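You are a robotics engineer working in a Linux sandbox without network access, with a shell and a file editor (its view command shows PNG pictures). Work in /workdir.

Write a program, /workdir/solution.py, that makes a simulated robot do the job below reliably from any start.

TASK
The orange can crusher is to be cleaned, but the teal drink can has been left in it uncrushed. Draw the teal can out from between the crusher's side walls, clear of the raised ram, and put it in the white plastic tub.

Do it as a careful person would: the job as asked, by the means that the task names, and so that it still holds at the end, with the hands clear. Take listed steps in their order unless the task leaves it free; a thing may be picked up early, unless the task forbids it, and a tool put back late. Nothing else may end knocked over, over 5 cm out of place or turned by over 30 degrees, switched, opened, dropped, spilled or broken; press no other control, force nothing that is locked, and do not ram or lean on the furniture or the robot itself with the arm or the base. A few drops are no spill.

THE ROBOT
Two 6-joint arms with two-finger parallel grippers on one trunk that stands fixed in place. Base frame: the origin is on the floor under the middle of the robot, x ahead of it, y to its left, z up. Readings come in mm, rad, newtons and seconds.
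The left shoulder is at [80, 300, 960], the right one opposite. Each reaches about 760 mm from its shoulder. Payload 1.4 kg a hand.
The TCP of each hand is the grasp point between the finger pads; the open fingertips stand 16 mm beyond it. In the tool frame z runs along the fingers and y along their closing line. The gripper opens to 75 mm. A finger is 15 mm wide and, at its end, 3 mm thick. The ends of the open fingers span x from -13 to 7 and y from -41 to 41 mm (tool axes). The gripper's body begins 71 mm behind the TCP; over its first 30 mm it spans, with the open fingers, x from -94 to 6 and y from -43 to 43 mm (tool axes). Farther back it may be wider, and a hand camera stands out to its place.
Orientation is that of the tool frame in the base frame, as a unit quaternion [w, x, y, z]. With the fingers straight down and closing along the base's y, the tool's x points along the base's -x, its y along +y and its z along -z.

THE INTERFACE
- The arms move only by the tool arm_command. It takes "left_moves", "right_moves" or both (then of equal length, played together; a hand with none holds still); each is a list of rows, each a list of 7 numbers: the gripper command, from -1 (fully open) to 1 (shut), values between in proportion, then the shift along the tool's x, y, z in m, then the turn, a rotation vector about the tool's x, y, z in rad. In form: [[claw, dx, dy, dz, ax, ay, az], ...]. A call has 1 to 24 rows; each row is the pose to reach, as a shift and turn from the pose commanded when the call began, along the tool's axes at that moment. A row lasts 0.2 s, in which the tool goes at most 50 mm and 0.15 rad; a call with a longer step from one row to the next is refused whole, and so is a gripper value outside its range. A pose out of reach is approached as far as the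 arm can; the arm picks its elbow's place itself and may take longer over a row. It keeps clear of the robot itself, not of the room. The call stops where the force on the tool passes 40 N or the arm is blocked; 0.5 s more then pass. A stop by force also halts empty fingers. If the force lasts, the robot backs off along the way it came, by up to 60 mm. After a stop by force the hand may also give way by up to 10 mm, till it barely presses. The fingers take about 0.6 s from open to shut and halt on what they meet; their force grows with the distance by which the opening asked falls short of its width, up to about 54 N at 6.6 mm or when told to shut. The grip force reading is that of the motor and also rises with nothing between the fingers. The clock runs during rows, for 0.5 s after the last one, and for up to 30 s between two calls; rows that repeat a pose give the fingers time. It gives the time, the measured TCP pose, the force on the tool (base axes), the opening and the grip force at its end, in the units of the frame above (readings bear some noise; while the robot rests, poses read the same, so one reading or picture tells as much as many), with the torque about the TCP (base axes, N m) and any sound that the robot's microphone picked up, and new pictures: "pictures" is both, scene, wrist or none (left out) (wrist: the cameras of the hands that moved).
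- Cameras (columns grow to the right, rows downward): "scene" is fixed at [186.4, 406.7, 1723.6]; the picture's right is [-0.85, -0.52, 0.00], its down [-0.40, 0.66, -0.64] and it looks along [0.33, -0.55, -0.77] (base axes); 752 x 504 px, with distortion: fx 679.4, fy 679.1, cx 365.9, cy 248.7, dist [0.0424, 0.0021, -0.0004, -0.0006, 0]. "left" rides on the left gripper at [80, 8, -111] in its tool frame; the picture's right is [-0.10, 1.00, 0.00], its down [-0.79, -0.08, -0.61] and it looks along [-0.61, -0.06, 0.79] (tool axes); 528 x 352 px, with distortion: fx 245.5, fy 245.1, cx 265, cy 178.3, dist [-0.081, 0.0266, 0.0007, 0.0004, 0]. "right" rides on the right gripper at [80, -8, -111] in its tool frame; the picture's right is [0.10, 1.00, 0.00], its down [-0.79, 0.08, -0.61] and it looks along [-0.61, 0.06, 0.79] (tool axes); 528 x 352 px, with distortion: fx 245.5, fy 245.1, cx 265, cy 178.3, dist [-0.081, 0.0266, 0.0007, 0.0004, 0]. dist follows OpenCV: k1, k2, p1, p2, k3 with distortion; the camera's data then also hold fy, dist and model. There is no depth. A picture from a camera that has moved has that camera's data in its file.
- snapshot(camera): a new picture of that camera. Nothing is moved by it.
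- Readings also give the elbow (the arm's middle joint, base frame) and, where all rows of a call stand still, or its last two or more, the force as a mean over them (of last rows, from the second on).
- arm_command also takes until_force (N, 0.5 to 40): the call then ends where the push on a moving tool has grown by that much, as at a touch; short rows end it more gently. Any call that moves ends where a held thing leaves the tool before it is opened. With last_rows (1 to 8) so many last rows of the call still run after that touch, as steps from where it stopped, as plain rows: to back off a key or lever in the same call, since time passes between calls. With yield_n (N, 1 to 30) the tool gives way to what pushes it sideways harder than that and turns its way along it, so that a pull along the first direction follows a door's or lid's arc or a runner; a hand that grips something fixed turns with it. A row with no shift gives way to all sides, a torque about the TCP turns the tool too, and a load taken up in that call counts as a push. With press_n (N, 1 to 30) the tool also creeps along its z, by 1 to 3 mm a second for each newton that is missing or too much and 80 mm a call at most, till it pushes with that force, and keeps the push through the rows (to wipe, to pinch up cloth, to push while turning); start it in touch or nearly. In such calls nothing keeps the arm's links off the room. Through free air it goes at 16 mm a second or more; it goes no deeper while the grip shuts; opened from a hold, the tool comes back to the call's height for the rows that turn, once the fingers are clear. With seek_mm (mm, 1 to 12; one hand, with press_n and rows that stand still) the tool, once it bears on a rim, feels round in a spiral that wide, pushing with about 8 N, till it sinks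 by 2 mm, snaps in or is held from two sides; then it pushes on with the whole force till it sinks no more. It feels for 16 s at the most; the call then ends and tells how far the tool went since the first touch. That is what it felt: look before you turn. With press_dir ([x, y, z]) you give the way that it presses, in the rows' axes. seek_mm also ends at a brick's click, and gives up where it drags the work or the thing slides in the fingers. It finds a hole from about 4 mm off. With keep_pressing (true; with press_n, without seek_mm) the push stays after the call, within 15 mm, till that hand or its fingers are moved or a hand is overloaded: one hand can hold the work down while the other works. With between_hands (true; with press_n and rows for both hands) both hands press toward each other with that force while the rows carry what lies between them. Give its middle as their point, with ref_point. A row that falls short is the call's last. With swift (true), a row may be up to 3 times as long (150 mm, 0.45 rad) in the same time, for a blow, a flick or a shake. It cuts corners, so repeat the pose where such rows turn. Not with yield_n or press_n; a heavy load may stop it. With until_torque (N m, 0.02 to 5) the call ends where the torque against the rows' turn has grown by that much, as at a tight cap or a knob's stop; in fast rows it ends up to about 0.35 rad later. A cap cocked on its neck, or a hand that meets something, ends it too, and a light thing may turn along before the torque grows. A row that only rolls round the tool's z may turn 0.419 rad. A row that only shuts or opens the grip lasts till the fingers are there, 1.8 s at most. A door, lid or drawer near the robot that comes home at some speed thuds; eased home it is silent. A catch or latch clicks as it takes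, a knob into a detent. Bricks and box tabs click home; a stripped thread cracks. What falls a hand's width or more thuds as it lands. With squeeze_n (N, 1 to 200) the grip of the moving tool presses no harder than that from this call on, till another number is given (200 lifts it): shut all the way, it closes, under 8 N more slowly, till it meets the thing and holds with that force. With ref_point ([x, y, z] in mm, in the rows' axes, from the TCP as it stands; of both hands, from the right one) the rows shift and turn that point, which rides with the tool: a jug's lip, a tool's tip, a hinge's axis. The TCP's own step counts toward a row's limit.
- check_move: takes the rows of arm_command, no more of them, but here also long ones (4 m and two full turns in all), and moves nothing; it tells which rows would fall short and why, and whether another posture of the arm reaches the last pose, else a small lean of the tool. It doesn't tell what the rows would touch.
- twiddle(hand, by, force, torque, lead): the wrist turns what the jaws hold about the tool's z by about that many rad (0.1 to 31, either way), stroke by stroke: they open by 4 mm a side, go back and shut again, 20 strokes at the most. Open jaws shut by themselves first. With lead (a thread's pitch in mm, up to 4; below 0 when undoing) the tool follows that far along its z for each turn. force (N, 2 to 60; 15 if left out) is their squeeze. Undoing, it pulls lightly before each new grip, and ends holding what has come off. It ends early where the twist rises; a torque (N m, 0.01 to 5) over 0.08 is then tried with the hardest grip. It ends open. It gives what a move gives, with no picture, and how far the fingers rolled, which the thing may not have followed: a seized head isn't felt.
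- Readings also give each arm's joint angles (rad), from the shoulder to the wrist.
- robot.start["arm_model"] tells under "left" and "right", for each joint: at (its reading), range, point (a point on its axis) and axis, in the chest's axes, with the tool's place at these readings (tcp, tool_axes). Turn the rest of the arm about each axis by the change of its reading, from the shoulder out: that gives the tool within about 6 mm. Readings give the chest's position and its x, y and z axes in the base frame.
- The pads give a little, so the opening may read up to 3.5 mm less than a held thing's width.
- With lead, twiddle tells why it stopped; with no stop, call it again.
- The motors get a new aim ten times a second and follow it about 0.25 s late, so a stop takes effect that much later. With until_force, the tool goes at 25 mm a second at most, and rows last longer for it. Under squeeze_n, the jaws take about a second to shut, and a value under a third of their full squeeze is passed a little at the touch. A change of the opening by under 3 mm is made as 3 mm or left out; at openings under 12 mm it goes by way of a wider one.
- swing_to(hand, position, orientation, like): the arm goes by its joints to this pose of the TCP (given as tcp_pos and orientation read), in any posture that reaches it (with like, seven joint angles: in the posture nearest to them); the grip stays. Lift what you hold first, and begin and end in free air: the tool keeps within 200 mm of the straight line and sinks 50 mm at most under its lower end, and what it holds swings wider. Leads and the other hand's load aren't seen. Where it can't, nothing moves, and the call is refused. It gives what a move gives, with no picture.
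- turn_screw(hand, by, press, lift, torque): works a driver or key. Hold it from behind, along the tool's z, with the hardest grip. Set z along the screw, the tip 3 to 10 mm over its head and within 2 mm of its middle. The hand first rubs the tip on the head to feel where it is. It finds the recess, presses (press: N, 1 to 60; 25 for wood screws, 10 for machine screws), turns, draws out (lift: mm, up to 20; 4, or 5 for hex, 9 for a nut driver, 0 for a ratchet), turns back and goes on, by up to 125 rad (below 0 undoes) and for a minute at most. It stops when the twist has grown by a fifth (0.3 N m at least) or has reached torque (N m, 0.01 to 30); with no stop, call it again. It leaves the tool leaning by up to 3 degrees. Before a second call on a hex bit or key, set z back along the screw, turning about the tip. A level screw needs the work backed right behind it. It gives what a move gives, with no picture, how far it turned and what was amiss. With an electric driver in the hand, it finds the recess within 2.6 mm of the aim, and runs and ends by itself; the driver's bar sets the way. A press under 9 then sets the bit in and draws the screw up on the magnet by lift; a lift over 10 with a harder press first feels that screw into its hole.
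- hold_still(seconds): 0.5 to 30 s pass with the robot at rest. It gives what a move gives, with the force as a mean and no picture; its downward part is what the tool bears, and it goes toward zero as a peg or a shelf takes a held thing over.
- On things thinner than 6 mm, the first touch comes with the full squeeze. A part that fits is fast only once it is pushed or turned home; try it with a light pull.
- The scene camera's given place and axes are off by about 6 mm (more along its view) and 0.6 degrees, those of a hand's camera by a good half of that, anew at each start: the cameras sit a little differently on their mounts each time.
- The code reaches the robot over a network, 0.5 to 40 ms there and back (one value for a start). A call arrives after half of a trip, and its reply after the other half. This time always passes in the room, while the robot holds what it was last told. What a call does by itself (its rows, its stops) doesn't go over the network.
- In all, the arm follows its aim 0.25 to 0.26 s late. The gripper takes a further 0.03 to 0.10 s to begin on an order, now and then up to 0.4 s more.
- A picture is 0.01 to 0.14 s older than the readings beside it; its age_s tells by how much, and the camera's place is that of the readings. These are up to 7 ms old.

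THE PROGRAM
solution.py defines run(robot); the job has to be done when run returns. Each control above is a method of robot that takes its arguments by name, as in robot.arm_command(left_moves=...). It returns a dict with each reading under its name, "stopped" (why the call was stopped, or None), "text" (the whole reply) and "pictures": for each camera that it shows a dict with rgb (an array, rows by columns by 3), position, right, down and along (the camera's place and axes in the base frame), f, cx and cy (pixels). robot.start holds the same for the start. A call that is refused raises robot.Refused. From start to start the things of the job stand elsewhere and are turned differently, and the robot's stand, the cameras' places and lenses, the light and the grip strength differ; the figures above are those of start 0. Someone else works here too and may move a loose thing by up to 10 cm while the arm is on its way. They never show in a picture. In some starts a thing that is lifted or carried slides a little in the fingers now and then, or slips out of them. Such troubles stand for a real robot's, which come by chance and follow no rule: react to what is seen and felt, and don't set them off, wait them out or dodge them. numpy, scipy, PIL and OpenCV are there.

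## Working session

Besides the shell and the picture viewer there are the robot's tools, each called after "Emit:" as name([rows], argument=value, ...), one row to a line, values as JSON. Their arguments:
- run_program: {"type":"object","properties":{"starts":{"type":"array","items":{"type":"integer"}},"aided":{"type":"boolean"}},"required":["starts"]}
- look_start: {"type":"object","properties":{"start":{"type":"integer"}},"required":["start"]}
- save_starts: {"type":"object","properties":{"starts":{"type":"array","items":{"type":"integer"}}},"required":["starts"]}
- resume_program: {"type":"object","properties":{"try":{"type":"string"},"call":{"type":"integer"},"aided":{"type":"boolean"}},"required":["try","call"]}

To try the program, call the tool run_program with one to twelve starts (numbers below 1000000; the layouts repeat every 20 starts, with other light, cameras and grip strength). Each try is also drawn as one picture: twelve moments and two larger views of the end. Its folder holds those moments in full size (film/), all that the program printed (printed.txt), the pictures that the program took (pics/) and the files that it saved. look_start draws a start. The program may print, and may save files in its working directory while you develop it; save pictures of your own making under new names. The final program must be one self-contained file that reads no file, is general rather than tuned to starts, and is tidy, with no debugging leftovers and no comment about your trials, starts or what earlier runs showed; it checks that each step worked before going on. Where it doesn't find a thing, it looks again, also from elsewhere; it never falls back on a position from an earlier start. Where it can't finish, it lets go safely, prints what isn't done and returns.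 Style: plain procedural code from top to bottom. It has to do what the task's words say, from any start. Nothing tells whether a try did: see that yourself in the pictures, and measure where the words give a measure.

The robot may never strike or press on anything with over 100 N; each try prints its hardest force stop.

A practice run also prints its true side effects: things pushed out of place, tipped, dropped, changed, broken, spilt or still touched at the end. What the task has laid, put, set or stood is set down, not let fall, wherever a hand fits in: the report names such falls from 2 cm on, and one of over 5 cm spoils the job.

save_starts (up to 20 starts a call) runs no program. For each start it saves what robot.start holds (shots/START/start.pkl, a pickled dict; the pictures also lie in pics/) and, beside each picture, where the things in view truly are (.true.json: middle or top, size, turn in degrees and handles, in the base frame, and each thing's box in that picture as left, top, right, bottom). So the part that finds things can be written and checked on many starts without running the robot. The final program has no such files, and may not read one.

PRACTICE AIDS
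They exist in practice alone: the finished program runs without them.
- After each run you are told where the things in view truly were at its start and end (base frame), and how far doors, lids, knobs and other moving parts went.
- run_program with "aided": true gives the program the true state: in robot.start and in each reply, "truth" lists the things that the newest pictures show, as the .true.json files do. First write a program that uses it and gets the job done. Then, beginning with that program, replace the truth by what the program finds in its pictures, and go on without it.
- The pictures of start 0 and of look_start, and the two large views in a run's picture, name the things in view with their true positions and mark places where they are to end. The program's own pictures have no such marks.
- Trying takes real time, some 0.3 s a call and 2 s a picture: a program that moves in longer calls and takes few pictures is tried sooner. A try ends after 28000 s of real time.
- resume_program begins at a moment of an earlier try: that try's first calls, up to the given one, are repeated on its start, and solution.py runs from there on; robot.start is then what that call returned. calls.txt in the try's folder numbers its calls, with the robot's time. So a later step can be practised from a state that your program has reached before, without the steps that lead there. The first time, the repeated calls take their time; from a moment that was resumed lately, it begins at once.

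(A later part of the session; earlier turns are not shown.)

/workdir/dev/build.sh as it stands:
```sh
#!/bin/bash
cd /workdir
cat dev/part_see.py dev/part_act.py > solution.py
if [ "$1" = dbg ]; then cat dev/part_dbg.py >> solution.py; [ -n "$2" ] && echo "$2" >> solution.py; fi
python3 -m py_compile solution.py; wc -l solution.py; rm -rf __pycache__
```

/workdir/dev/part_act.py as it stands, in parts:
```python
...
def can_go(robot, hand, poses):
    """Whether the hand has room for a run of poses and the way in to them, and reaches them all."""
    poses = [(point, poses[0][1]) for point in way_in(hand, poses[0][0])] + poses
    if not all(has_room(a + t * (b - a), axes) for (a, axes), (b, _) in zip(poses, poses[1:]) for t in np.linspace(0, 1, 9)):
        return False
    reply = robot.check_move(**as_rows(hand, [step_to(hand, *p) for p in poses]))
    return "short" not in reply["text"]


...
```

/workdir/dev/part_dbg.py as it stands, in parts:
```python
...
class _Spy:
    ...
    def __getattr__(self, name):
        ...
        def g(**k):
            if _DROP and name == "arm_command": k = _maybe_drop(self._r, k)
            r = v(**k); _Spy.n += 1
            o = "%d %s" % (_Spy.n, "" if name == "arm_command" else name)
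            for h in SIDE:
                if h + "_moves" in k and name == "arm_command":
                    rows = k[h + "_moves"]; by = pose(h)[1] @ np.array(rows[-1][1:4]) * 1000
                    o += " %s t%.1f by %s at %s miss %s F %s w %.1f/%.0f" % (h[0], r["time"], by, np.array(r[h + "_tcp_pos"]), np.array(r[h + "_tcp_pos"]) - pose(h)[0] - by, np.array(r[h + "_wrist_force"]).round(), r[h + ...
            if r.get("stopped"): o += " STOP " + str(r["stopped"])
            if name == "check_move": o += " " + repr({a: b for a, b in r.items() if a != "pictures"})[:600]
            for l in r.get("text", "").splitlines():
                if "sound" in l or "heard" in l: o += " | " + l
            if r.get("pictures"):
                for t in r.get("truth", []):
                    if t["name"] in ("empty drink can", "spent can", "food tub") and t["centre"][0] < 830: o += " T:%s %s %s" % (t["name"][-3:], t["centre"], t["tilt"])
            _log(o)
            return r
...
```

```bash
cd /workdir; cut -c1-260 runs/007_start0/log.txt; echo; cut -c1-400 runs/007_start7/log.txt | sed -n 20,140p
```

```text
1  r t2.5 by [-126.9 -182.4   45.8] at [ 266.8 -479.1  927.5] miss [-3.2  0.9 -2.5] F [-0.  2. -3.] w 75.1/0
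2  l t4.9 by [-67.9  -0.7  75. ] at [328.8 301.  959.3] miss [-1.2  1.  -0.7] F [ 4. -2.  2.] w 75.1/0
3 snapshot T:can [515.0, 180.0, 947.0] 0 T:tub [545.0, -135.0, 912.0] 0
   > find_crusher [519.9 182.6 890. ] 
4 snapshot T:can [515.0, 180.0, 947.0] 0 T:tub [545.0, -135.0, 912.0] 0
   > rim 1.00 next 0.50 [ 554. -136.] 
   > find_tub ([ 554. -136.  945.] 2.04) 
## take left [519.9 182.6 947.5] [0. 0. 1.] 0.00 True
5  l t7.6 by [  41.1 -118.4   14.2] at [370.9 180.9 976.7] miss [ 1.  -1.7  3.2] F [ 2. -3.  1.] w 75.1/0 T:can [515.0, 180.0, 947.0] 0 T:tub [545.0, -135.0, 912.0] 0
   > mount_error [ 4.1  0.5 -3.9] 
   > find_can ([517.1 180.6 956.3] [-0.04 -0.03  1.  ] 1.00) 
6  l t8.6 by [40.2 -1.1  1.1] at [408.1 180.8 973.8] miss [-3.  1. -4.] F [-2. -0.  2.] w 75.1/0 T:can [515.0, 180.0, 947.0] 0 T:tub [545.0, -135.0, 912.0] 0
   > mount_error [ 4.4  0.4 -4.2] 
   > find_can ([516.9 181.5 955.7] [-0.02 -0.04  1.  ] 1.00) 
7  l t10.0 by [38.1 -0.3  6.2] at [446.7 180.4 982. ] miss [ 0.5 -0.1  2. ] F [-4.  1. -0.] w 75.1/0 T:can [515.0, 180.0, 947.0] 0 T:tub [545.0, -135.0, 912.0] 0
   > mount_error [ 4.4  0.6 -4. ] 
   > find_can ([516.2 181.5 954.9] [-0.03 -0.03  1.  ] 1.00) 
8  l t11.2 by [26.7  1.  -2.5] at [471.8 181.8 976.8] miss [-1.6  0.4 -2.7] F [-4.  1. -0.] w 75.1/0 T:can [515.0, 180.0, 947.0] 0 T:tub [545.0, -135.0, 912.0] 0
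   > find_can ([515.7 181.1 954.7] [-0.03 -0.04  1.  ] 0.91) 
9  l t12.5 by [21.2 -1.9  3.3] at [495.2 178.6 982.3] miss [ 2.2 -1.3  2.2] F [-2.  1.  3.] w 75.1/0 T:can [515.0, 180.0, 947.0] 0 T:tub [545.0, -135.0, 912.0] 0
   > find_can ([515.1 180.4 954.1] [-0.03 -0.04  1.  ] 0.96) 
10  l t13.5 by [19.3  0.4 -2.2] at [514.6 179.6 979.1] miss [ 0.1  0.6 -1. ] F [-4.  1.  0.] w 75.1/0 T:can [515.0, 180.0, 947.0] 0 T:tub [545.0, -135.0, 912.0] 0
   > find_can ([516.  180.8 954. ] [-0.02 -0.04  1.  ] 0.94) 
11  l t15.3 by [0. 0. 0.] at [515.8 179.1 979.3] miss [ 1.2 -0.5  0.2] F [-4.  1. -0.] w 64.1/14
   > take True {middle:[24.5  0.   6.1] axis:[-0.97  0.   -0.26]} err[-3.9 -1.7  5.4]
## draw_out left
12  l t16.5 by [-0.  0. 18.] at [513.9 179.8 989.6] miss [-1.9  0.7 -7.7] F [-1.  1. -2.] w 64.1/14
13  l t18.2 by [-62.  -0.   0.] at [456.3 178.7 998.7] miss [ 4.4 -1.1  9.1] F [ 2. -0. -0.] w 64.1/14
   > draw_out True 
## deliver left
14  l t19.5 by [ 0.  -0.  61.6] at [ 454.9  178.9 1052.3] miss [-1.4  0.2 -8. ] F [ 0.  0. -3.] w 64.1/14 T:can [455.0, 181.0, 1021.0] 1 T:tub [545.0, -135.0, 912.0] 0
   > find_can ([ 456.3  180.1 1027.9] [-0.03 -0.05  1.  ] 0.84) 
   > check_hold True {middle:[23.3 -0.   7.4] axis:[-0.96 -0.   -0.28]} err[-3.9 -1.7  5.4]
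   > rim 1.00 next 0.50 [ 554. -136.] local 1.00
   > rim 1.00 next 0.50 [ 554. -136.] local 1.00
   > tub_unmoved True 
   > place_in_tub ([ 547.3 -130.   884. ] -0.73) 
!! induced drop at row 5
15  l t21.9 by [  39.3 -140.8    3.4] at [ 493.    42.8 1061.8] miss [-1.2  4.7  6.1] F [-4.  4. -3.] w 75.1/0 | heard: thud, thud T:tub [545.0, -135.0, 912.0] 0
   > check_hold False {middle:[23.3 -0.   7.4] axis:[-0.96 -0.   -0.28]} err[-3.9 -1.7  5.4]
   > deliver False 
## withdraw left
16  l t22.8 by [0. 0. 0.] at [ 492.9   42.7 1061.9] miss [-0.1 -0.1  0.1] F [-3.  2. -2.] w 75.1/0
17  l t24.6 by [-55.7  17.9  38.4] at [ 442.    55.3 1104.2] miss [ 4.8 -5.3  3.9] F [ 3. -3.  0.] w 75.1/0
18  l t25.5 by [0. 0. 0.] at [ 441.9   55.2 1104. ] miss [-0.1 -0.1 -0.2] F [ 3. -2.  0.] w 75.1/0
19  l t26.4 by [-45.1  29.    0.2] at [ 395.1   82.7 1103.8] miss [-1.7 -1.5 -0.4] F [ 1. -1.  3.] w 75.1/0
20  l t28.9 by [ -65.1  217.3 -143.8] at [329.6 303.9 964.4] miss [-0.4  3.9  4.4] F [-0. -1.  0.] w 75.1/0
   > withdraw None 
21 snapshot T:tub [545.0, -135.0, 912.0] 0
   > rim 1.00 next 0.50 [ 554. -136.] local 1.00
   > find_tub ([ 554. -136.  945.] 2.04) 
22 snapshot T:tub [545.0, -135.0, 912.0] 0
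   > spot_can None 
23  l t31.8 by [-59.6 176.1 -34.4] at [266.4 477.5 927.6] miss [-3.6 -2.5 -2.4] F [-2. -2. -1.] w 75.1/0
24 snapshot T:tub [545.0, -135.0, 912.0] 0
   > spot_can None 
25  l t34.5 by [  63.6 -177.5   32.4] at [331.3 303.9 960.4] miss [1.3 3.9 0.4] F [1. 1. 3.] w 75.1/0
26  r t37.5 by [ 72.2 310.  201. ] at [ 333.8 -203.1 1107.6] miss [ -6.2 -33.1 -22.4] F [-2. -0. -2.] w 75.1/0 T:tub [545.0, -135.0, 912.0] 0
   > spot_can None 
27  r t40.4 by [ -63.8 -276.9 -177.6] at [ 267.1 -481.3  937.4] miss [-2.9 -1.3  7.4] F [-2.  2.  1.] w 75.1/0
28  l t42.6 by [   8.9 -153.8  169.9] at [ 337.2  164.9 1112.8] miss [ -2.8  14.9 -17.2] F [-5.  4. -7.] w 75.1/0 T:tub [545.0, -135.0, 912.0] 0
   > spot_can None 
29  l t44.8 by [  -7.2  135.1 -152.8] at [331.5 300.7 961.1] miss [1.5 0.7 1.1] F [ 3. -1.  2.] w 75.1/0
30  l t47.3 by [   8.5 -310.7  168.9] at [ 336.    54.9 1094.9] miss [ -4.   64.9 -35.1] F [-3.  4. -5.] w 75.1/0 T:tub [545.0, -135.0, 912.0] 0
   > spot_can None 
31  l t49.8 by [  -6.   245.1 -134.9] at [330.3 299.3 960.8] miss [ 0.3 -0.7  0.8] F [ 2. -2.  2.] w 75.1/0
32  r t52.2 by [ 73.1 151.3 193.2] at [ 336.2 -342.5 1112.4] miss [ -3.8 -12.5 -17.6] F [-3. -1. -2.] w 75.1/0 T:tub [545.0, -135.0, 912.0] 0
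   > spot_can None 
33  r t54.5 by [ -66.2 -137.5 -182.4] at [ 271.9 -476.1  934.6] miss [1.9 3.9 4.6] F [-2.  3. -0.] w 75.1/0

9  l t12.1 by [21.2 -5.2  3.7] at [489.5 178.5 988.4] miss [-0.8 -0.2  0.7] F [-4.  1.  0.] w 74.9/0 T:can [515.0, 180.0, 947.0] 0 T:tub [638.0, -165.0, 912.0] 0
   > find_can ([512.6 181.1 961.9] [-0.04 -0.09  1.  ] 0.96) 
10  l t13.2 by [21.9  0.3 -0.6] at [512.2 178.4 990.2] miss [ 0.8 -0.4  2.4] F [-5.  1. -0.] w 74.9/0 T:can [515.0, 180.0, 947.0] 0 T:tub [638.0, -165.0, 912.0] 0
   > find_can ([512.9 181.  961. ] [-0.05 -0.1   0.99] 0.96) 
11  l t15.0 by [0. 0. 0.] at [513.1 178.7 990.3] miss [0.9 0.3 0.1] F [-2.  0.  1.] w 64.0/12
   > take True {middle:[28.7 -0.   6. ] axis:[-0.97 -0.   -0.25]} err[-6.  -6.6 11.1]
## draw_out left
12  l t16.1 by [-0. -0. 18.] at [513.7 178.3 998.1] miss [  0.6  -0.4 -10.2] F [-0.  1. -3.] w 64.0/12
13  l t17.9 by [-62.   0.  -0.] at [ 456.   178.6 1005.6] miss [4.3 0.3 7.5] F [ 4. -1.  0.] w 64.0/11
   > draw_out True 
## deliver left
14  l t19.4 by [-0.   0.  65.7] at [ 452.1  180.  1063.5] miss [-3.9  1.4 -7.8] F [ 0. -0. -3.] w 64.0/11 T:can [454.0, 183.0, 1020.0] 2 T:tub [638.0, -165.0, 912.0] 0
   > find_can ([ 452.7  182.5 1034.6] [-0.04 -0.11  0.99] 0.90) 
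   > check_hold True {middle:[28.1 -0.   7.3] axis:[-0.96 -0.   -0.26]} err[-6.  -6.6 11.1]
   > rim 0.97 next 0.38 [ 644. -160.] local 0.97
   > rim 0.97 next 0.37 [ 644. -160.] local 0.97
   > tub_unmoved True 
   > place_in_tub None 
!! induced drop at row 3
15  l t21.4 by [  59.4 -112.4    6.4] at [ 510.9   69.8 1082.7] miss [-0.6  2.2 12.8] F [-4.  6. -3.] w 74.9/0 T:can [463.0, 167.0, 947.0] 0 T:tub [638.0, -165.0, 912.0] 0
   > check_hold False {middle:[28.1 -0.   7.3] axis:[-0.96 -0.   -0.26]} err[-6.  -6.6 11.1]
   > deliver False 
## withdraw left
16  l t22.3 by [0. 0. 0.] at [ 510.9   69.8 1082.9] miss [0.  0.  0.2] F [-3.  4. -1.] w 74.9/0
17  l t24.1 by [-58.9  -1.1  36.6] at [ 457.    64.4 1115.6] miss [ 5.  -4.3 -3.9] F [ 4. -3.  1.] w 74.9/0
18  l t25.0 by [0. 0. 0.] at [ 457.1   64.3 1115.5] miss [ 0.1 -0.1 -0.1] F [ 3. -3.  1.] w 74.9/0
19  l t26.2 by [-53.1  31.6   0.1] at [ 403.4   96.2 1118.5] miss [-0.6  0.3  2.9] F [ 4. -4.  3.] w 74.9/0
20  l t28.8 by [ -73.4  203.8 -158.5] at [328.4 299.5 962.9] miss [-1.6 -0.5  2.9] F [-1. -1.  0.] w 74.9/0
   > withdraw None 
21 snapshot T:can [463.0, 167.0, 947.0] 0 T:tub [638.0, -165.0, 912.0] 0
   > rim 0.97 next 0.37 [ 644. -160.] local 0.97
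   > find_tub ([ 644. -160.  945.] 1.15) 
22 snapshot T:can [463.0, 167.0, 947.0] 0 T:tub [638.0, -165.0, 912.0] 0
   > spot_can [448.7 181.8 935. ] 
   > rim 0.97 next 0.37 [ 644. -160.] local 0.97
   > find_tub ([ 644. -160.  945.] 1.15) 
23 check_move {'stopped': None, 'text': 'every row is in reach', 'every row is in reach': '', 'truth': [{'name': 'empty drink can', 'centre': [463.0, 167.0, 947.0], 'size': [66.0, 66.0, 115.0], 'yaw': 0.0, 'tilt': 0, 'foot_top_z': [890.0, 1005.0]}, {'name': 'food tub', 'centre': [638.0, -165.0, 912.0], 'size': [156.0, 142.0, 65.0], 'yaw': 66.0, 'tilt': 0, 'foot_top_z': [880.0, 945.0]}, {'name': 'e
   > can_go True 
24  l t30.6 by [  5.5 -82.8 107.1] at [ 334.1  220.1 1064.1] miss [ 0.2  3.4 -5.9] F [-3.  1. -4.] w 74.9/0 T:can [463.0, 167.0, 947.0] 0 T:tub [638.0, -165.0, 912.0] 0
   > find_can ([478.3 159.8 951.6] [-0.    0.12 -0.99] 0.98) 
## withdraw left
25  l t31.6 by [0. 0. 0.] at [ 334.2  220.1 1064.2] miss [0.1 0.  0.1] F [-1.  1. -3.] w 74.9/0
26  l t33.5 by [-36.3  11.   71.5] at [ 299.7  227.4 1132.9] miss [ 1.8 -3.7 -2.8] F [ 0. -0. -4.] w 74.9/0
27  l t35.5 by [  30.3   72.6 -172.9] at [328.3 300.9 968.5] miss [-1.7  0.9  8.5] F [-1. -1.  3.] w 74.9/0
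   > withdraw None 
   > examine ([478.3 159.8 947.5] [0. 0. 1.]) 
   > place_in_tub None 
   > place_in_tub ([ 633.8 -162.4  884. ] 0.23) 
28 check_move {'stopped': None, 'text': 'every row is in reach', 'every row is in reach': '', 'truth': [{'name': 'empty drink can', 'centre': [463.0, 167.0, 947.0], 'size': [66.0, 66.0, 115.0], 'yaw': 0.0, 'tilt': 0, 'foot_top_z': [890.0, 1005.0]}, {'name': 'food tub', 'centre': [638.0, -165.0, 912.0], 'size': [156.0, 142.0, 65.0], 'yaw': 66.0, 'tilt': 0, 'foot_top_z': [880.0, 945.0]}, {'name': 'e
   > can_go True 
   > choose_grasp (right 0.00) 
## take right [478.3 159.8 947.5] [0. 0. 1.] 0.00 False
29  r t40.6 by [ 59.4 638.6  45.6] at [329.4 156.8 976.1] miss [ 1.1 -3.   2.6] F [ 0. -4. -0.] w 74.9/0 T:can [463.0, 167.0, 947.0] 0 T:tub [638.0, -165.0, 912.0] 0
   > mount_error [0.1 1.3 1.2] 
   > find_can ([469.4 167.2 946. ] [0.03 0.03 1.  ] 1.00) 
30  r t41.6 by [35.7 11.2 -1.5] at [363.9 168.5 977.7] miss [-1.2  0.5  3.1] F [-2. -9. -1.] w 74.9/0 T:can [463.0, 167.0, 947.0] 0 T:tub [638.0, -165.0, 912.0] 0
   > mount_error [-0.1  1.1  1. ] 
   > find_can ([471.6 164.8 946.7] [0.03 0.02 1.  ] 1.00) 
31  r t42.9 by [38.4 -3.3 -3.1] at [401.3 165.  972.2] miss [-1.  -0.2 -2.4] F [-2. -4.  0.] w 74.9/0 T:can [463.0, 167.0, 947.0] 0 T:tub [638.0, -165.0, 912.0] 0
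   > mount_error [0.1 1.2 0.7] 
   > find_can ([471.3 164.2 947.4] [0.03 0.02 1.  ] 1.00) 
32  r t44.1 by [28.8 -2.8  2.4] at [429.4 161.5 974.6] miss [-0.7 -0.7 -0. ] F [-4. -6.  0.] w 74.9/0 T:can [463.0, 167.0, 947.0] 0 T:tub [638.0, -165.0, 912.0] 0
   > find_can ([470.5 163.8 948. ] [0.04 0.02 1.  ] 0.98) 
33  r t45.3 by [20.1  2.2  0.2] at [449.1 165.1 975.4] miss [-0.4  1.4  0.6] F [-4. -6. -1.] w 74.9/0 T:can [463.0, 167.0, 947.0] 0 T:tub [638.0, -165.0, 912.0] 0
   > find_can ([470.4 163.4 948.6] [0.04 0.01 1.  ] 0.86) 
34  r t46.4 by [22.3 -1.8 -0.8] at [471.3 164.1 974.4] miss [-0.1  0.8 -0.2] F [-4. -6. -0.] w 74.9/0 T:can [463.0, 167.0, 947.0] 0 T:tub [638.0, -165.0, 912.0] 0
   > find_can ([470.7 162.9 949.2] [0.03 0.01 1.  ] 0.97) 
35  r t48.0 by [0. 0. 0.] at [472.3 165.1 975.9] miss [1.  1.  1.5] F [-3. -6.  0.] w 64.0/12
   > take True {middle:[26.  -0.   6.4] axis:[-0.96  0.01 -0.27]} err[-6.  -6.6  0.9]
## draw_out right
36  r t49.1 by [-0. -0. 18.] at [473.1 165.2 989.1] miss [ 0.8  0.1 -4.8] F [ -5. -11.  -3.] w 64.0/13
37  r t50.0 by [-19.8  -0.   -0. ] at [457.4 164.9 980.4] miss [ 4.1 -0.3 -8.7] F [ 6. 13.  1.] w 64.0/13
   > draw_out True 
## deliver right
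38  r t51.6 by [-0.   0.  76.5] at [ 455.4  162.5 1071.2] miss [-2.  -2.4 14.3] F [-3. -9. -3.] w 64.0/13 T:can [448.0, 166.0, 1043.0] 0 T:tub [638.0, -165.0, 912.0] 0
   > find_can ([ 455.7  162.1 1044.5] [0.01 0.01 1.  ] 0.85) 
   > check_hold True {middle:[25.4 -0.   8.2] axis:[-0.96  0.01 -0.28]} err[-6.  -6.6  0.9]
   > rim 0.97 next 0.37 [ 644. -160.] local 0.97
   > rim 0.98 next 0.38 [ 644. -160.] local 0.98
   > tub_unmoved True 
   > place_in_tub ([ 633.8 -162.4  884. ] 0.23) 
39  r t56.0 by [ 172.  -331.4  -14.8] at [ 621.4 -167.7 1052.5] miss [-6.   1.2 -3.9] F [-8. -1. -3.] w 64.0/13 T:can [614.0, -166.0, 1030.0] 1 T:tub [638.0, -165.0, 912.0] 0
   > find_can ([ 620.9 -169.  1026.2] [0.02 0.02 1.  ] 0.85) 
   > check_hold True {middle:[25.3 -0.   7.4] axis:[-0.96  0.   -0.29]} err[-6.  -6.6  0.9]
   > rim 0.76 next 0.35 [ 642. -162.] local 0.76
   > rim 0.77 next 0.34 [ 644. -160.] local 0.77
   > tub_unmoved True 
   > place_in_tub ([ 633.8 -162.4  884. ] 0.23) 
## set_down right [ 633.8 -162.4  884. ] 0.23
40  r t57.5 by [  6.8  -1.1 -22. ] at [ 631.2 -168.5 1038. ] miss [3.  0.3 7.5] F [-0.  1.  2.] w 64.0/12
41  r t58.8 by [ -3.   -0.3 -22. ] at [ 628.5 -169.1 1015.4] miss [ 0.3 -0.3 -0.6] F [-0.  1.  2.] w 64.0/13
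42  r t60.1 by [ -0.3   0.3 -22. ] at [ 628.  -168.9  992. ] miss [-0.2 -0.1 -1.4] F [1. 1. 3.] w 64.0/12
43  r t61.0 by [ 0.2  0.1 -9. ] at [ 629.  -168.6  984.8] miss [0.8 0.2 1.8] F [2. 1. 3.] w 64.0/13
44  r t62.0 by [-0.8 -0.2 -8. ] at [ 627.1 -169.2  975.9] miss [-1.1 -0.4 -0.9] F [0. 1. 2.] w 64.0/13
45  r t62.9 by [ 1.1  0.4 -8. ] at [ 628.  -170.2  967. ] miss [-0.2 -1.4 -0.9] F [-5. -1.  0.] w 64.0/13
46  r t63.8 by [ 0.2  1.4 -8. ] at [ 629.9 -166.9  964.2] miss [1.7 1.9 5.2] F [-3. -2.  3.] w 64.0/12
47  r t64.8 by [-1.7 -1.9 -8. ] at [ 630.5 -169.5  964.1] miss [ 2.3 -0.7  7.9] F [1. 1. 3.] w 64.0/12
48  r t65.7 by [-2.3  0.7 -8. ] at [ 630.6 -168.2  963.7] miss [2.4 0.6 7.6] F [1. 1. 4.] w 64.0/13
49  r t66.8 by [ 0.   0.  16.6] at [ 630.4 -167.7  964.3] miss [ -0.2   0.5 -16. ] F [-2.  0. -3.] w 64.0/12
   > set_down True 
   > deliver False 
## withdraw right
50  r t67.9 by [0. 0. 0.] at [ 627.6 -168.9  958.4] miss [-2.8 -1.2 -5.9] F [-0. -0. -1.] w 74.9/0
51  r t69.7 by [-55.5 -12.8  44. ] at [ 573.8 -181.8  998.8] miss [ 1.7 -0.1 -3.6] F [ 8.  2. -1.] w 74.9/0
52  r t70.8 by [-0.   0.  61.2] at [ 571.7 -183.6 1052.5] miss [-2.1 -1.8 -7.5] F [-2.  1. -4.] w 74.9/0
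53  r t72.3 by [-121.9  -26.7    7.5] at [ 454.7 -208.8 1071.6] miss [ 4.9  1.5 11.6] F [3. 0. 1.] w 74.9/0
54  r t76.4 by [-184.7 -271.2 -141.6] at [ 264.  -478.2  926.8] miss [-6.   1.8 -3.2] F [-2.  4. -1.] w 74.9/0
   > withdraw None 
55 snapshot T:can [623.0, -168.0, 941.0] 0 T:tub [638.0, -165.0, 912.0] 0
   > rim 0.97 next 0.39 [ 644. -160.] local 0.97
   > find_tub ([ 644. -160.  945.] 1.15) 
56 snapshot T:can [623.0, -168.0, 941.0] 0 T:tub [638.0, -165.0, 912.0] 0
   > spot_can [ 625.7 -153.4  935. ] 
   > rim 0.97 next 0.40 [ 644. -160.] local 0.97
   > find_tub ([ 644. -160.  945.] 1.15) 
```

View /workdir/runs/007_start0/film.png

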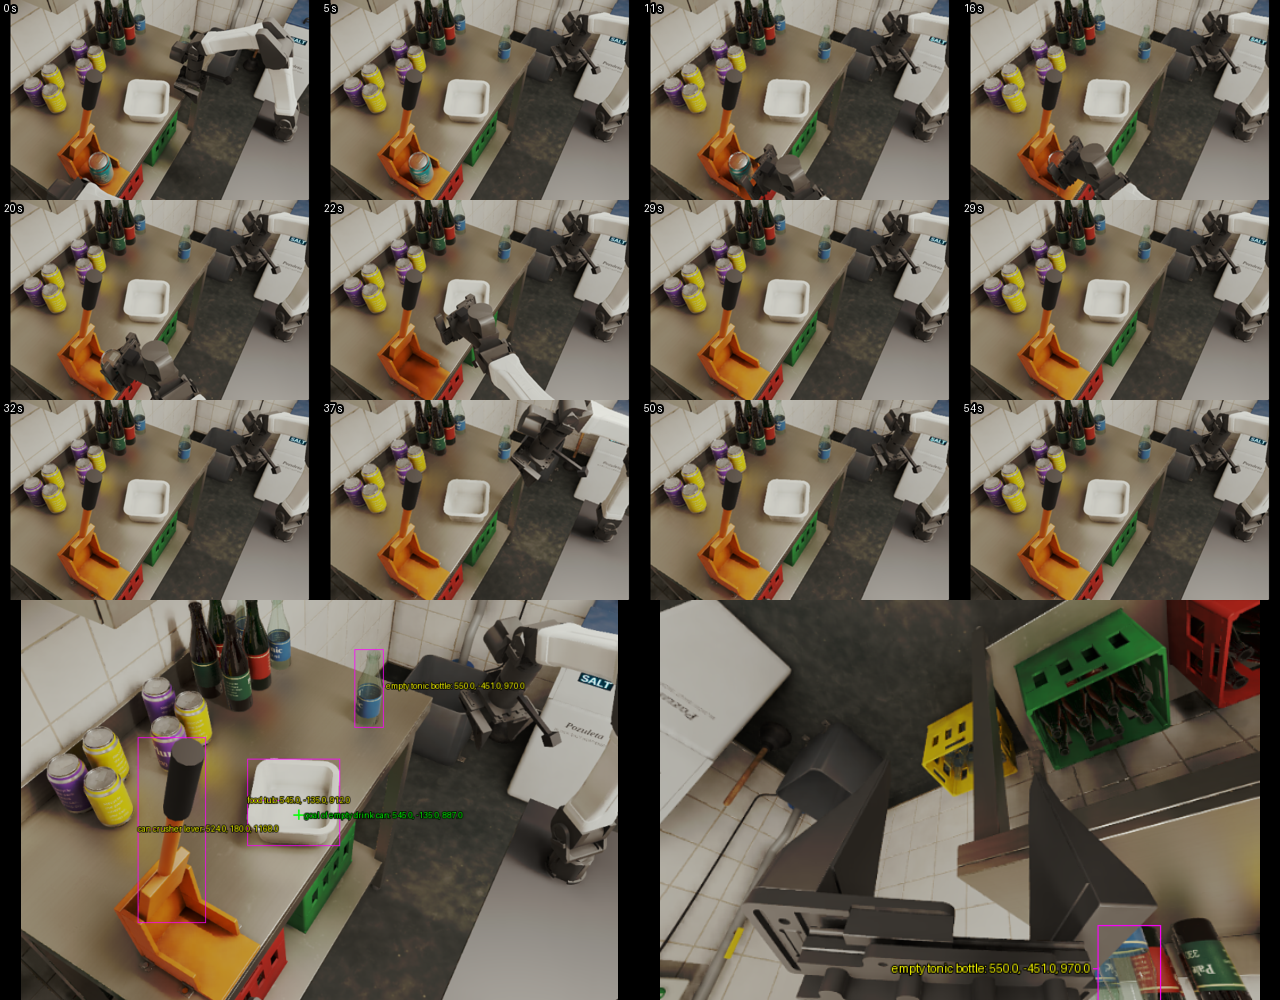

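```bash
cd /workdir; sed -i 's/o += " " + repr({a: b for a, b in r.items() if a != "pictures"})\[:600\]/o += " " + r["text"][:400].replace("\\n", " | ")/' dev/part_dbg.py; sed -i 's/return "short" not in reply\["text"\]/return "every row is in reach" in reply["text"]/' dev/part_act.py; dev/build.sh dbg
```

```text
868 solution.py
```

Emit:
run_program(starts=[23,26,34,35,36,37,38,39,40,41,42,43], aided=true)

```text
start 23: the program ran to its end; ended at 84 s after 62 calls; force stops 0; side effects: none; picture: runs/008_start23/film.png
truly, at the start (base frame, mm): empty drink can middle [565.0, 180.0, 947.0], turned 0.0 degrees; food tub middle [607.0, -167.0, 912.0], turned 50.0 degrees; empty tonic bottle middle [600.0, -451.0, 970.0], turned 118.0 degrees; bottle crusher stop button middle [586.0, 500.0, 820.0], slid to -0.0 (shut 0.0, open 4.0); bottle crusher crush button middle [586.0, 580.0, 820.0], slid to -0.0 (shut 0.0, open 4.0); can crusher lever middle [574.0, 180.0, 1168.0], turned to -0.0 degrees (shut 0.0, open 95.0)
truly, at the end (base frame, mm): empty drink can middle [605.0, -157.0, 941.0], turned -24.0 degrees; food tub middle [607.0, -167.0, 912.0], turned 50.0 degrees; empty tonic bottle middle [600.0, -451.0, 970.0], turned 118.0 degrees; can crusher lever middle [574.0, 180.0, 1168.0], turned to -0.0 degrees (shut 0.0, open 95.0)
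truly, parts that move: bottle crusher stop button slides from 0 (shut) to 4 (open) mm: -0 at the start, -0 to -0 on the way, -0 at the end; bottle crusher crush button slides from 0 (shut) to 4 (open) mm: -0 at the start, -0 to -0 on the way, -0 at the end; can crusher lever turns from 0 (shut) to 95 (open) degrees: -0 at the start, -0 to -0 on the way, -0 at the end
The teal can is in the tub.

start 26: the program ran to its end; ended at 80 s after 59 calls; force stops 0; side effects: none; picture: runs/008_start26/film.png
truly, at the start (base frame, mm): empty drink can middle [515.0, 130.0, 947.0], turned 0.0 degrees; food tub middle [570.0, -214.0, 912.0], turned 124.0 degrees; bottle crusher stop button middle [536.0, 450.0, 820.0], slid to -0.0 (shut 0.0, open 4.0); empty tonic bottle middle [550.0, -501.0, 970.0], turned 118.0 degrees; bottle crusher crush button middle [536.0, 530.0, 820.0], slid to -0.0 (shut 0.0, open 4.0); can crusher lever middle [524.0, 130.0, 1168.0], turned to -0.0 degrees (shut 0.0, open 95.0); bottle crusher lid middle [671.0, 570.0, 940.0], turned to -0.0 degrees (shut 0.0, open 95.0); empty drink can middle [839.0, -252.0, 937.0], turned 8.0 degrees; empty ale bottle middle [828.0, -396.0, 992.0], turned -28.0 degrees
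truly, at the end (base frame, mm): empty drink can middle [549.0, -222.0, 941.0], turned -21.0 degrees; food tub middle [570.0, -214.0, 912.0], turned 124.0 degrees; empty tonic bottle middle [550.0, -501.0, 970.0], turned 118.0 degrees; bottle crusher stop button middle [536.0, 450.0, 820.0], slid to -0.0 (shut 0.0, open 4.0); can crusher lever middle [524.0, 130.0, 1168.0], turned to -0.0 degrees (shut 0.0, open 95.0); bottle crusher lid middle [671.0, 570.0, 940.0], turned to -0.0 degrees (shut 0.0, open 95.0)
truly, parts that move: bottle crusher stop button slides from 0 (shut) to 4 (open) mm: -0 at the start, -0 to -0 on the way, -0 at the end; bottle crusher crush button slides from 0 (shut) to 4 (open) mm: -0 at the start, -0 to -0 on the way, -0 at the end; can crusher lever turns from 0 (shut) to 95 (open) degrees: -0 at the start, -0 to -0 on the way, -0 at the end; bottle crusher lid turns from 0 (shut) to 95 (open) degrees: -0 at the start, -0 to -0 on the way, -0 at the end
The teal can is in the tub.

start 34: the program ran to its end; ended at 41 s after 30 calls; force stops 0; side effects: none; picture: runs/008_start34/film.png
truly, at the start (base frame, mm): empty drink can middle [565.0, 230.0, 947.0], turned 0.0 degrees; food tub middle [617.0, -120.0, 912.0], turned -6.0 degrees; empty tonic bottle middle [600.0, -401.0, 970.0], turned 118.0 degrees; bottle crusher stop button middle [586.0, 550.0, 820.0], slid to -0.0 (shut 0.0, open 4.0); can crusher lever middle [574.0, 230.0, 1168.0], turned to -0.0 degrees (shut 0.0, open 95.0); bottle crusher crush button middle [586.0, 630.0, 820.0], slid to -0.0 (shut 0.0, open 4.0)
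truly, at the end (base frame, mm): empty drink can middle [613.0, -123.0, 941.0], turned -33.0 degrees; food tub middle [617.0, -120.0, 912.0], turned -6.0 degrees; can crusher lever middle [574.0, 230.0, 1168.0], turned to -0.0 degrees (shut 0.0, open 95.0); empty tonic bottle middle [600.0, -401.0, 970.0], turned 118.0 degrees
truly, parts that move: bottle crusher stop button slides from 0 (shut) to 4 (open) mm: -0 at the start, -0 to -0 on the way, -0 at the end; can crusher lever turns from 0 (shut) to 95 (open) degrees: -0 at the start, -0 to -0 on the way, -0 at the end; bottle crusher crush button slides from 0 (shut) to 4 (open) mm: -0 at the start, -0 to -0 on the way, -0 at the end
The teal can is in the tub.

start 35: the program ran to its end; ended at 42 s after 30 calls; force stops 0; side effects: none; picture: runs/008_start35/film.png
truly, at the start (base frame, mm): empty drink can middle [515.0, 180.0, 947.0], turned 0.0 degrees; food tub middle [628.0, -142.0, 912.0], turned 165.0 degrees; empty tonic bottle middle [550.0, -451.0, 970.0], turned 118.0 degrees; bottle crusher stop button middle [536.0, 500.0, 820.0], slid to -0.0 (shut 0.0, open 4.0); bottle crusher crush button middle [536.0, 580.0, 820.0], slid to -0.0 (shut 0.0, open 4.0); can crusher lever middle [524.0, 180.0, 1168.0], turned to -0.0 degrees (shut 0.0, open 95.0); bottle crusher lid middle [671.0, 620.0, 940.0], turned to -0.0 degrees (shut 0.0, open 95.0)
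truly, at the end (base frame, mm): empty drink can middle [617.0, -119.0, 941.0], turned -37.0 degrees; food tub middle [628.0, -142.0, 912.0], turned 165.0 degrees; empty tonic bottle middle [550.0, -451.0, 970.0], turned 118.0 degrees; bottle crusher stop button middle [536.0, 500.0, 820.0], slid to -0.0 (shut 0.0, open 4.0); can crusher lever middle [524.0, 180.0, 1168.0], turned to -0.0 degrees (shut 0.0, open 95.0); bottle crusher crush button middle [536.0, 580.0, 820.0], slid to -0.0 (shut 0.0, open 4.0)
truly, parts that move: bottle crusher stop button slides from 0 (shut) to 4 (open) mm: -0 at the start, -0 to -0 on the way, -0 at the end; bottle crusher crush button slides from 0 (shut) to 4 (open) mm: -0 at the start, -0 to -0 on the way, -0 at the end; can crusher lever turns from 0 (shut) to 95 (open) degrees: -0 at the start, -0 to -0 on the way, -0 at the end; bottle crusher lid turns from 0 (shut) to 95 (open) degrees: -0 at the start, -0 to -0 on the way, -0 at the end
The teal can is in the tub.

start 36: the program ran to its end; ended at 76 s after 55 calls; force stops 0; side effects: none; picture: runs/008_start36/film.png
truly, at the start (base frame, mm): empty drink can middle [515.0, 130.0, 947.0], turned 0.0 degrees; food tub middle [604.0, -211.0, 912.0], turned 20.0 degrees; bottle crusher stop button middle [536.0, 450.0, 820.0], slid to -0.0 (shut 0.0, open 4.0); empty tonic bottle middle [550.0, -501.0, 970.0], turned 118.0 degrees; bottle crusher crush button middle [536.0, 530.0, 820.0], slid to -0.0 (shut 0.0, open 4.0); can crusher lever middle [524.0, 130.0, 1168.0], turned to -0.0 degrees (shut 0.0, open 95.0); bottle crusher lid middle [671.0, 570.0, 940.0], turned to -0.0 degrees (shut 0.0, open 95.0); empty drink can middle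 [839.0, -252.0, 937.0], turned 8.0 degrees
truly, at the end (base frame, mm): empty drink can middle [597.0, -217.0, 941.0], turned -21.0 degrees; food tub middle [604.0, -211.0, 912.0], turned 20.0 degrees; empty tonic bottle middle [550.0, -501.0, 970.0], turned 118.0 degrees; can crusher lever middle [524.0, 130.0, 1168.0], turned to -0.0 degrees (shut 0.0, open 95.0)
truly, parts that move: bottle crusher stop button slides from 0 (shut) to 4 (open) mm: -0 at the start, -0 to -0 on the way, -0 at the end; bottle crusher crush button slides from 0 (shut) to 4 (open) mm: -0 at the start, -0 to -0 on the way, -0 at the end; can crusher lever turns from 0 (shut) to 95 (open) degrees: -0 at the start, -0 to -0 on the way, -0 at the end; bottle crusher lid turns from 0 (shut) to 95 (open) degrees: -0 at the start, -0 to -0 on the way, -0 at the end
The teal can is in the tub.

start 37: the program ran to its end; ended at 43 s after 31 calls; force stops 0; side effects: none; picture: runs/008_start37/film.png
truly, at the start (base frame, mm): empty drink can middle [515.0, 180.0, 947.0], turned 0.0 degrees; food tub middle [552.0, -160.0, 912.0], turned -33.0 degrees; empty tonic bottle middle [550.0, -451.0, 970.0], turned 118.0 degrees; bottle crusher stop button middle [536.0, 500.0, 820.0], slid to -0.0 (shut 0.0, open 4.0); bottle crusher crush button middle [536.0, 580.0, 820.0], slid to -0.0 (shut 0.0, open 4.0); can crusher lever middle [524.0, 180.0, 1168.0], turned to -0.0 degrees (shut 0.0, open 95.0); empty ale bottle middle [828.0, -346.0, 992.0], turned -28.0 degrees
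truly, at the end (base frame, mm): empty drink can middle [559.0, -152.0, 941.0], turned -42.0 degrees; food tub middle [552.0, -160.0, 912.0], turned -33.0 degrees; empty tonic bottle middle [550.0, -451.0, 970.0], turned 118.0 degrees; can crusher lever middle [524.0, 180.0, 1168.0], turned to -0.0 degrees (shut 0.0, open 95.0)
truly, parts that move: bottle crusher stop button slides from 0 (shut) to 4 (open) mm: -0 at the start, -0 to -0 on the way, -0 at the end; bottle crusher crush button slides from 0 (shut) to 4 (open) mm: -0 at the start, -0 to -0 on the way, -0 at the end; can crusher lever turns from 0 (shut) to 95 (open) degrees: -0 at the start, -0 to -0 on the way, -0 at the end
The teal can is in the tub.

start 38: the program ran to its end; ended at 43 s after 31 calls; force stops 0; side effects: none; picture: runs/008_start38/film.png
truly, at the start (base frame, mm): empty drink can middle [515.0, 230.0, 947.0], turned 0.0 degrees; food tub middle [603.0, -114.0, 912.0], turned -70.0 degrees; empty tonic bottle middle [550.0, -401.0, 970.0], turned 118.0 degrees; bottle crusher stop button middle [536.0, 550.0, 820.0], slid to -0.0 (shut 0.0, open 4.0); can crusher lever middle [524.0, 230.0, 1168.0], turned to -0.0 degrees (shut 0.0, open 95.0); bottle crusher crush button middle [536.0, 630.0, 820.0], slid to -0.0 (shut 0.0, open 4.0); empty ale bottle middle [828.0, -296.0, 992.0], turned -28.0 degrees; empty cider bottle middle [832.0, -381.0, 992.0], turned 83.0 degrees
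truly, at the end (base frame, mm): empty drink can middle [596.0, -105.0, 941.0], turned -37.0 degrees; food tub middle [603.0, -114.0, 912.0], turned -70.0 degrees; empty tonic bottle middle [550.0, -401.0, 970.0], turned 118.0 degrees; can crusher lever middle [524.0, 230.0, 1168.0], turned to -0.0 degrees (shut 0.0, open 95.0)
truly, parts that move: bottle crusher stop button slides from 0 (shut) to 4 (open) mm: -0 at the start, -0 to -0 on the way, -0 at the end; can crusher lever turns from 0 (shut) to 95 (open) degrees: -0 at the start, -0 to -0 on the way, -0 at the end; bottle crusher crush button slides from 0 (shut) to 4 (open) mm: -0 at the start, -0 to -0 on the way, -0 at the end
The teal can is in the tub.

start 39: the program ran to its end; ended at 76 s after 55 calls; force stops 0; side effects: none; picture: runs/008_start39/film.png
truly, at the start (base frame, mm): empty drink can middle [515.0, 130.0, 947.0], turned 0.0 degrees; food tub middle [570.0, -210.0, 912.0], turned -56.0 degrees; bottle crusher stop button middle [536.0, 450.0, 820.0], slid to -0.0 (shut 0.0, open 4.0); bottle crusher crush button middle [536.0, 530.0, 820.0], slid to -0.0 (shut 0.0, open 4.0); empty tonic bottle middle [550.0, -501.0, 970.0], turned 118.0 degrees; can crusher lever middle [524.0, 130.0, 1168.0], turned to -0.0 degrees (shut 0.0, open 95.0); bottle crusher lid middle [671.0, 570.0, 940.0], turned to -0.0 degrees (shut 0.0, open 95.0)
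truly, at the end (base frame, mm): empty drink can middle [547.0, -217.0, 941.0], turned -31.0 degrees; food tub middle [570.0, -210.0, 912.0], turned -56.0 degrees; empty tonic bottle middle [550.0, -501.0, 970.0], turned 118.0 degrees; bottle crusher stop button middle [536.0, 450.0, 820.0], slid to -0.0 (shut 0.0, open 4.0); can crusher lever middle [524.0, 130.0, 1168.0], turned to -0.0 degrees (shut 0.0, open 95.0); bottle crusher crush button middle [536.0, 530.0, 820.0], slid to -0.0 (shut 0.0, open 4.0); bottle crusher lid middle [671.0, 570.0, 940.0], turned to -0.0 degrees (shut 0.0, open 95.0)
truly, parts that move: bottle crusher stop button slides from 0 (shut) to 4 (open) mm: -0 at the start, -0 to -0 on the way, -0 at the end; bottle crusher crush button slides from 0 (shut) to 4 (open) mm: -0 at the start, -0 to -0 on the way, -0 at the end; can crusher lever turns from 0 (shut) to 95 (open) degrees: -0 at the start, -0 to -0 on the way, -0 at the end; bottle crusher lid turns from 0 (shut) to 95 (open) degrees: -0 at the start, -0 to -0 on the way, -0 at the end
The teal can is in the tub.

start 40: the program ran to its end; ended at 43 s after 31 calls; force stops 0; side effects: none; picture: runs/008_start40/film.png
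truly, at the start (base frame, mm): empty drink can middle [515.0, 180.0, 947.0], turned 0.0 degrees; food tub middle [545.0, -135.0, 912.0], turned -64.0 degrees; empty tonic bottle middle [550.0, -451.0, 970.0], turned 118.0 degrees; bottle crusher stop button middle [536.0, 500.0, 820.0], slid to -0.0 (shut 0.0, open 4.0); bottle crusher crush button middle [536.0, 580.0, 820.0], slid to -0.0 (shut 0.0, open 4.0); can crusher lever middle [524.0, 180.0, 1168.0], turned to -0.0 degrees (shut 0.0, open 95.0); bottle crusher lid middle [671.0, 620.0, 940.0], turned to -0.0 degrees (shut 0.0, open 95.0); empty ale bottle middle [828.0, -346.0, 992.0], turned -28.0 degrees
truly, at the end (base frame, mm): empty drink can middle [540.0, -119.0, 941.0], turned -39.0 degrees; food tub middle [545.0, -135.0, 912.0], turned -64.0 degrees; empty tonic bottle middle [550.0, -451.0, 970.0], turned 118.0 degrees; can crusher lever middle [524.0, 180.0, 1168.0], turned to -0.0 degrees (shut 0.0, open 95.0); bottle crusher stop button middle [536.0, 500.0, 820.0], slid to -0.0 (shut 0.0, open 4.0); bottle crusher crush button middle [536.0, 580.0, 820.0], slid to -0.0 (shut 0.0, open 4.0)
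truly, parts that move: bottle crusher stop button slides from 0 (shut) to 4 (open) mm: -0 at the start, -0 to -0 on the way, -0 at the end; bottle crusher crush button slides from 0 (shut) to 4 (open) mm: -0 at the start, -0 to -0 on the way, -0 at the end; can crusher lever turns from 0 (shut) to 95 (open) degrees: -0 at the start, -0 to -0 on the way, -0 at the end; bottle crusher lid turns from 0 (shut) to 95 (open) degrees: -0 at the start, -0 to -0 on the way, -0 at the end
The teal can is in the tub.

start 41: the program ran to its end; ended at 46 s after 33 calls; force stops 0; side effects: none; picture: runs/008_start41/film.png
truly, at the start (base frame, mm): empty drink can middle [515.0, 180.0, 947.0], turned 0.0 degrees; food tub middle [606.0, -163.0, 912.0], turned 135.0 degrees; empty tonic bottle middle [550.0, -451.0, 970.0], turned 118.0 degrees; bottle crusher stop button middle [536.0, 500.0, 820.0], slid to -0.0 (shut 0.0, open 4.0); bottle crusher crush button middle [536.0, 580.0, 820.0], slid to -0.0 (shut 0.0, open 4.0); can crusher lever middle [524.0, 180.0, 1168.0], turned to -0.0 degrees (shut 0.0, open 95.0); bottle crusher lid middle [671.0, 620.0, 940.0], turned to -0.0 degrees (shut 0.0, open 95.0); empty ale bottle middle [828.0, -346.0, 992.0], turned -28.0 degrees
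truly, at the end (base frame, mm): empty drink can middle [600.0, -151.0, 941.0], turned -40.0 degrees; food tub middle [606.0, -163.0, 912.0], turned 135.0 degrees; empty tonic bottle middle [550.0, -451.0, 970.0], turned 118.0 degrees; can crusher lever middle [524.0, 180.0, 1168.0], turned to -0.0 degrees (shut 0.0, open 95.0); bottle crusher stop button middle [536.0, 500.0, 820.0], slid to -0.0 (shut 0.0, open 4.0); bottle crusher crush button middle [536.0, 580.0, 820.0], slid to -0.0 (shut 0.0, open 4.0)
truly, parts that move: bottle crusher stop button slides from 0 (shut) to 4 (open) mm: -0 at the start, -0 to -0 on the way, -0 at the end; bottle crusher crush button slides from 0 (shut) to 4 (open) mm: -0 at the start, -0 to -0 on the way, -0 at the end; can crusher lever turns from 0 (shut) to 95 (open) degrees: -0 at the start, -0 to -0 on the way, -0 at the end; bottle crusher lid turns from 0 (shut) to 95 (open) degrees: -0 at the start, -0 to -0 on the way, -0 at the end
The teal can is in the tub.

start 42: the program ran to its end; ended at 43 s after 31 calls; force stops 0; side effects: none; picture: runs/008_start42/film.png
truly, at the start (base frame, mm): empty drink can middle [515.0, 230.0, 947.0], turned 0.0 degrees; food tub middle [564.0, -95.0, 912.0], turned -175.0 degrees; empty tonic bottle middle [550.0, -401.0, 970.0], turned 118.0 degrees; bottle crusher stop button middle [536.0, 550.0, 820.0], slid to -0.0 (shut 0.0, open 4.0); can crusher lever middle [524.0, 230.0, 1168.0], turned to -0.0 degrees (shut 0.0, open 95.0); bottle crusher crush button middle [536.0, 630.0, 820.0], slid to -0.0 (shut 0.0, open 4.0); empty ale bottle middle [828.0, -296.0, 992.0], turned -28.0 degrees; empty cider bottle middle [832.0, -381.0, 992.0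], turned 83.0 degrees
truly, at the end (base frame, mm): empty drink can middle [559.0, -85.0, 941.0], turned -38.0 degrees; food tub middle [564.0, -95.0, 912.0], turned -175.0 degrees; can crusher lever middle [524.0, 230.0, 1168.0], turned to -0.0 degrees (shut 0.0, open 95.0); empty tonic bottle middle [550.0, -401.0, 970.0], turned 118.0 degrees; bottle crusher stop button middle [536.0, 550.0, 820.0], slid to -0.0 (shut 0.0, open 4.0); bottle crusher crush button middle [536.0, 630.0, 820.0], slid to -0.0 (shut 0.0, open 4.0)
truly, parts that move: bottle crusher stop button slides from 0 (shut) to 4 (open) mm: -0 at the start, -0 to -0 on the way, -0 at the end; can crusher lever turns from 0 (shut) to 95 (open) degrees: -0 at the start, -0 to -0 on the way, -0 at the end; bottle crusher crush button slides from 0 (shut) to 4 (open) mm: -0 at the start, -0 to -0 on the way, -0 at the end
The teal can is in the tub.

start 43: the program ran to its end; ended at 78 s after 55 calls; force stops 0; side effects: none; picture: runs/008_start43/film.png
truly, at the start (base frame, mm): empty drink can middle [565.0, 180.0, 947.0], turned 0.0 degrees; food tub middle [607.0, -167.0, 912.0], turned 50.0 degrees; empty tonic bottle middle [600.0, -451.0, 970.0], turned 118.0 degrees; bottle crusher stop button middle [586.0, 500.0, 820.0], slid to -0.0 (shut 0.0, open 4.0); bottle crusher crush button middle [586.0, 580.0, 820.0], slid to -0.0 (shut 0.0, open 4.0); can crusher lever middle [574.0, 180.0, 1168.0], turned to -0.0 degrees (shut 0.0, open 95.0)
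truly, at the end (base frame, mm): empty drink can middle [618.0, -215.0, 941.0], turned -28.0 degrees; food tub middle [628.0, -215.0, 912.0], turned 51.0 degrees; empty tonic bottle middle [600.0, -451.0, 970.0], turned 118.0 degrees; can crusher lever middle [574.0, 180.0, 1168.0], turned to -0.0 degrees (shut 0.0, open 95.0); bottle crusher stop button middle [586.0, 500.0, 820.0], slid to -0.0 (shut 0.0, open 4.0); bottle crusher crush button middle [586.0, 580.0, 820.0], slid to -0.0 (shut 0.0, open 4.0)
truly, parts that move: bottle crusher stop button slides from 0 (shut) to 4 (open) mm: -0 at the start, -0 to -0 on the way, -0 at the end; bottle crusher crush button slides from 0 (shut) to 4 (open) mm: -0 at the start, -0 to -0 on the way, -0 at the end; can crusher lever turns from 0 (shut) to 95 (open) degrees: -0 at the start, -0 to -0 on the way, -0 at the end
The teal can is in the tub.
```

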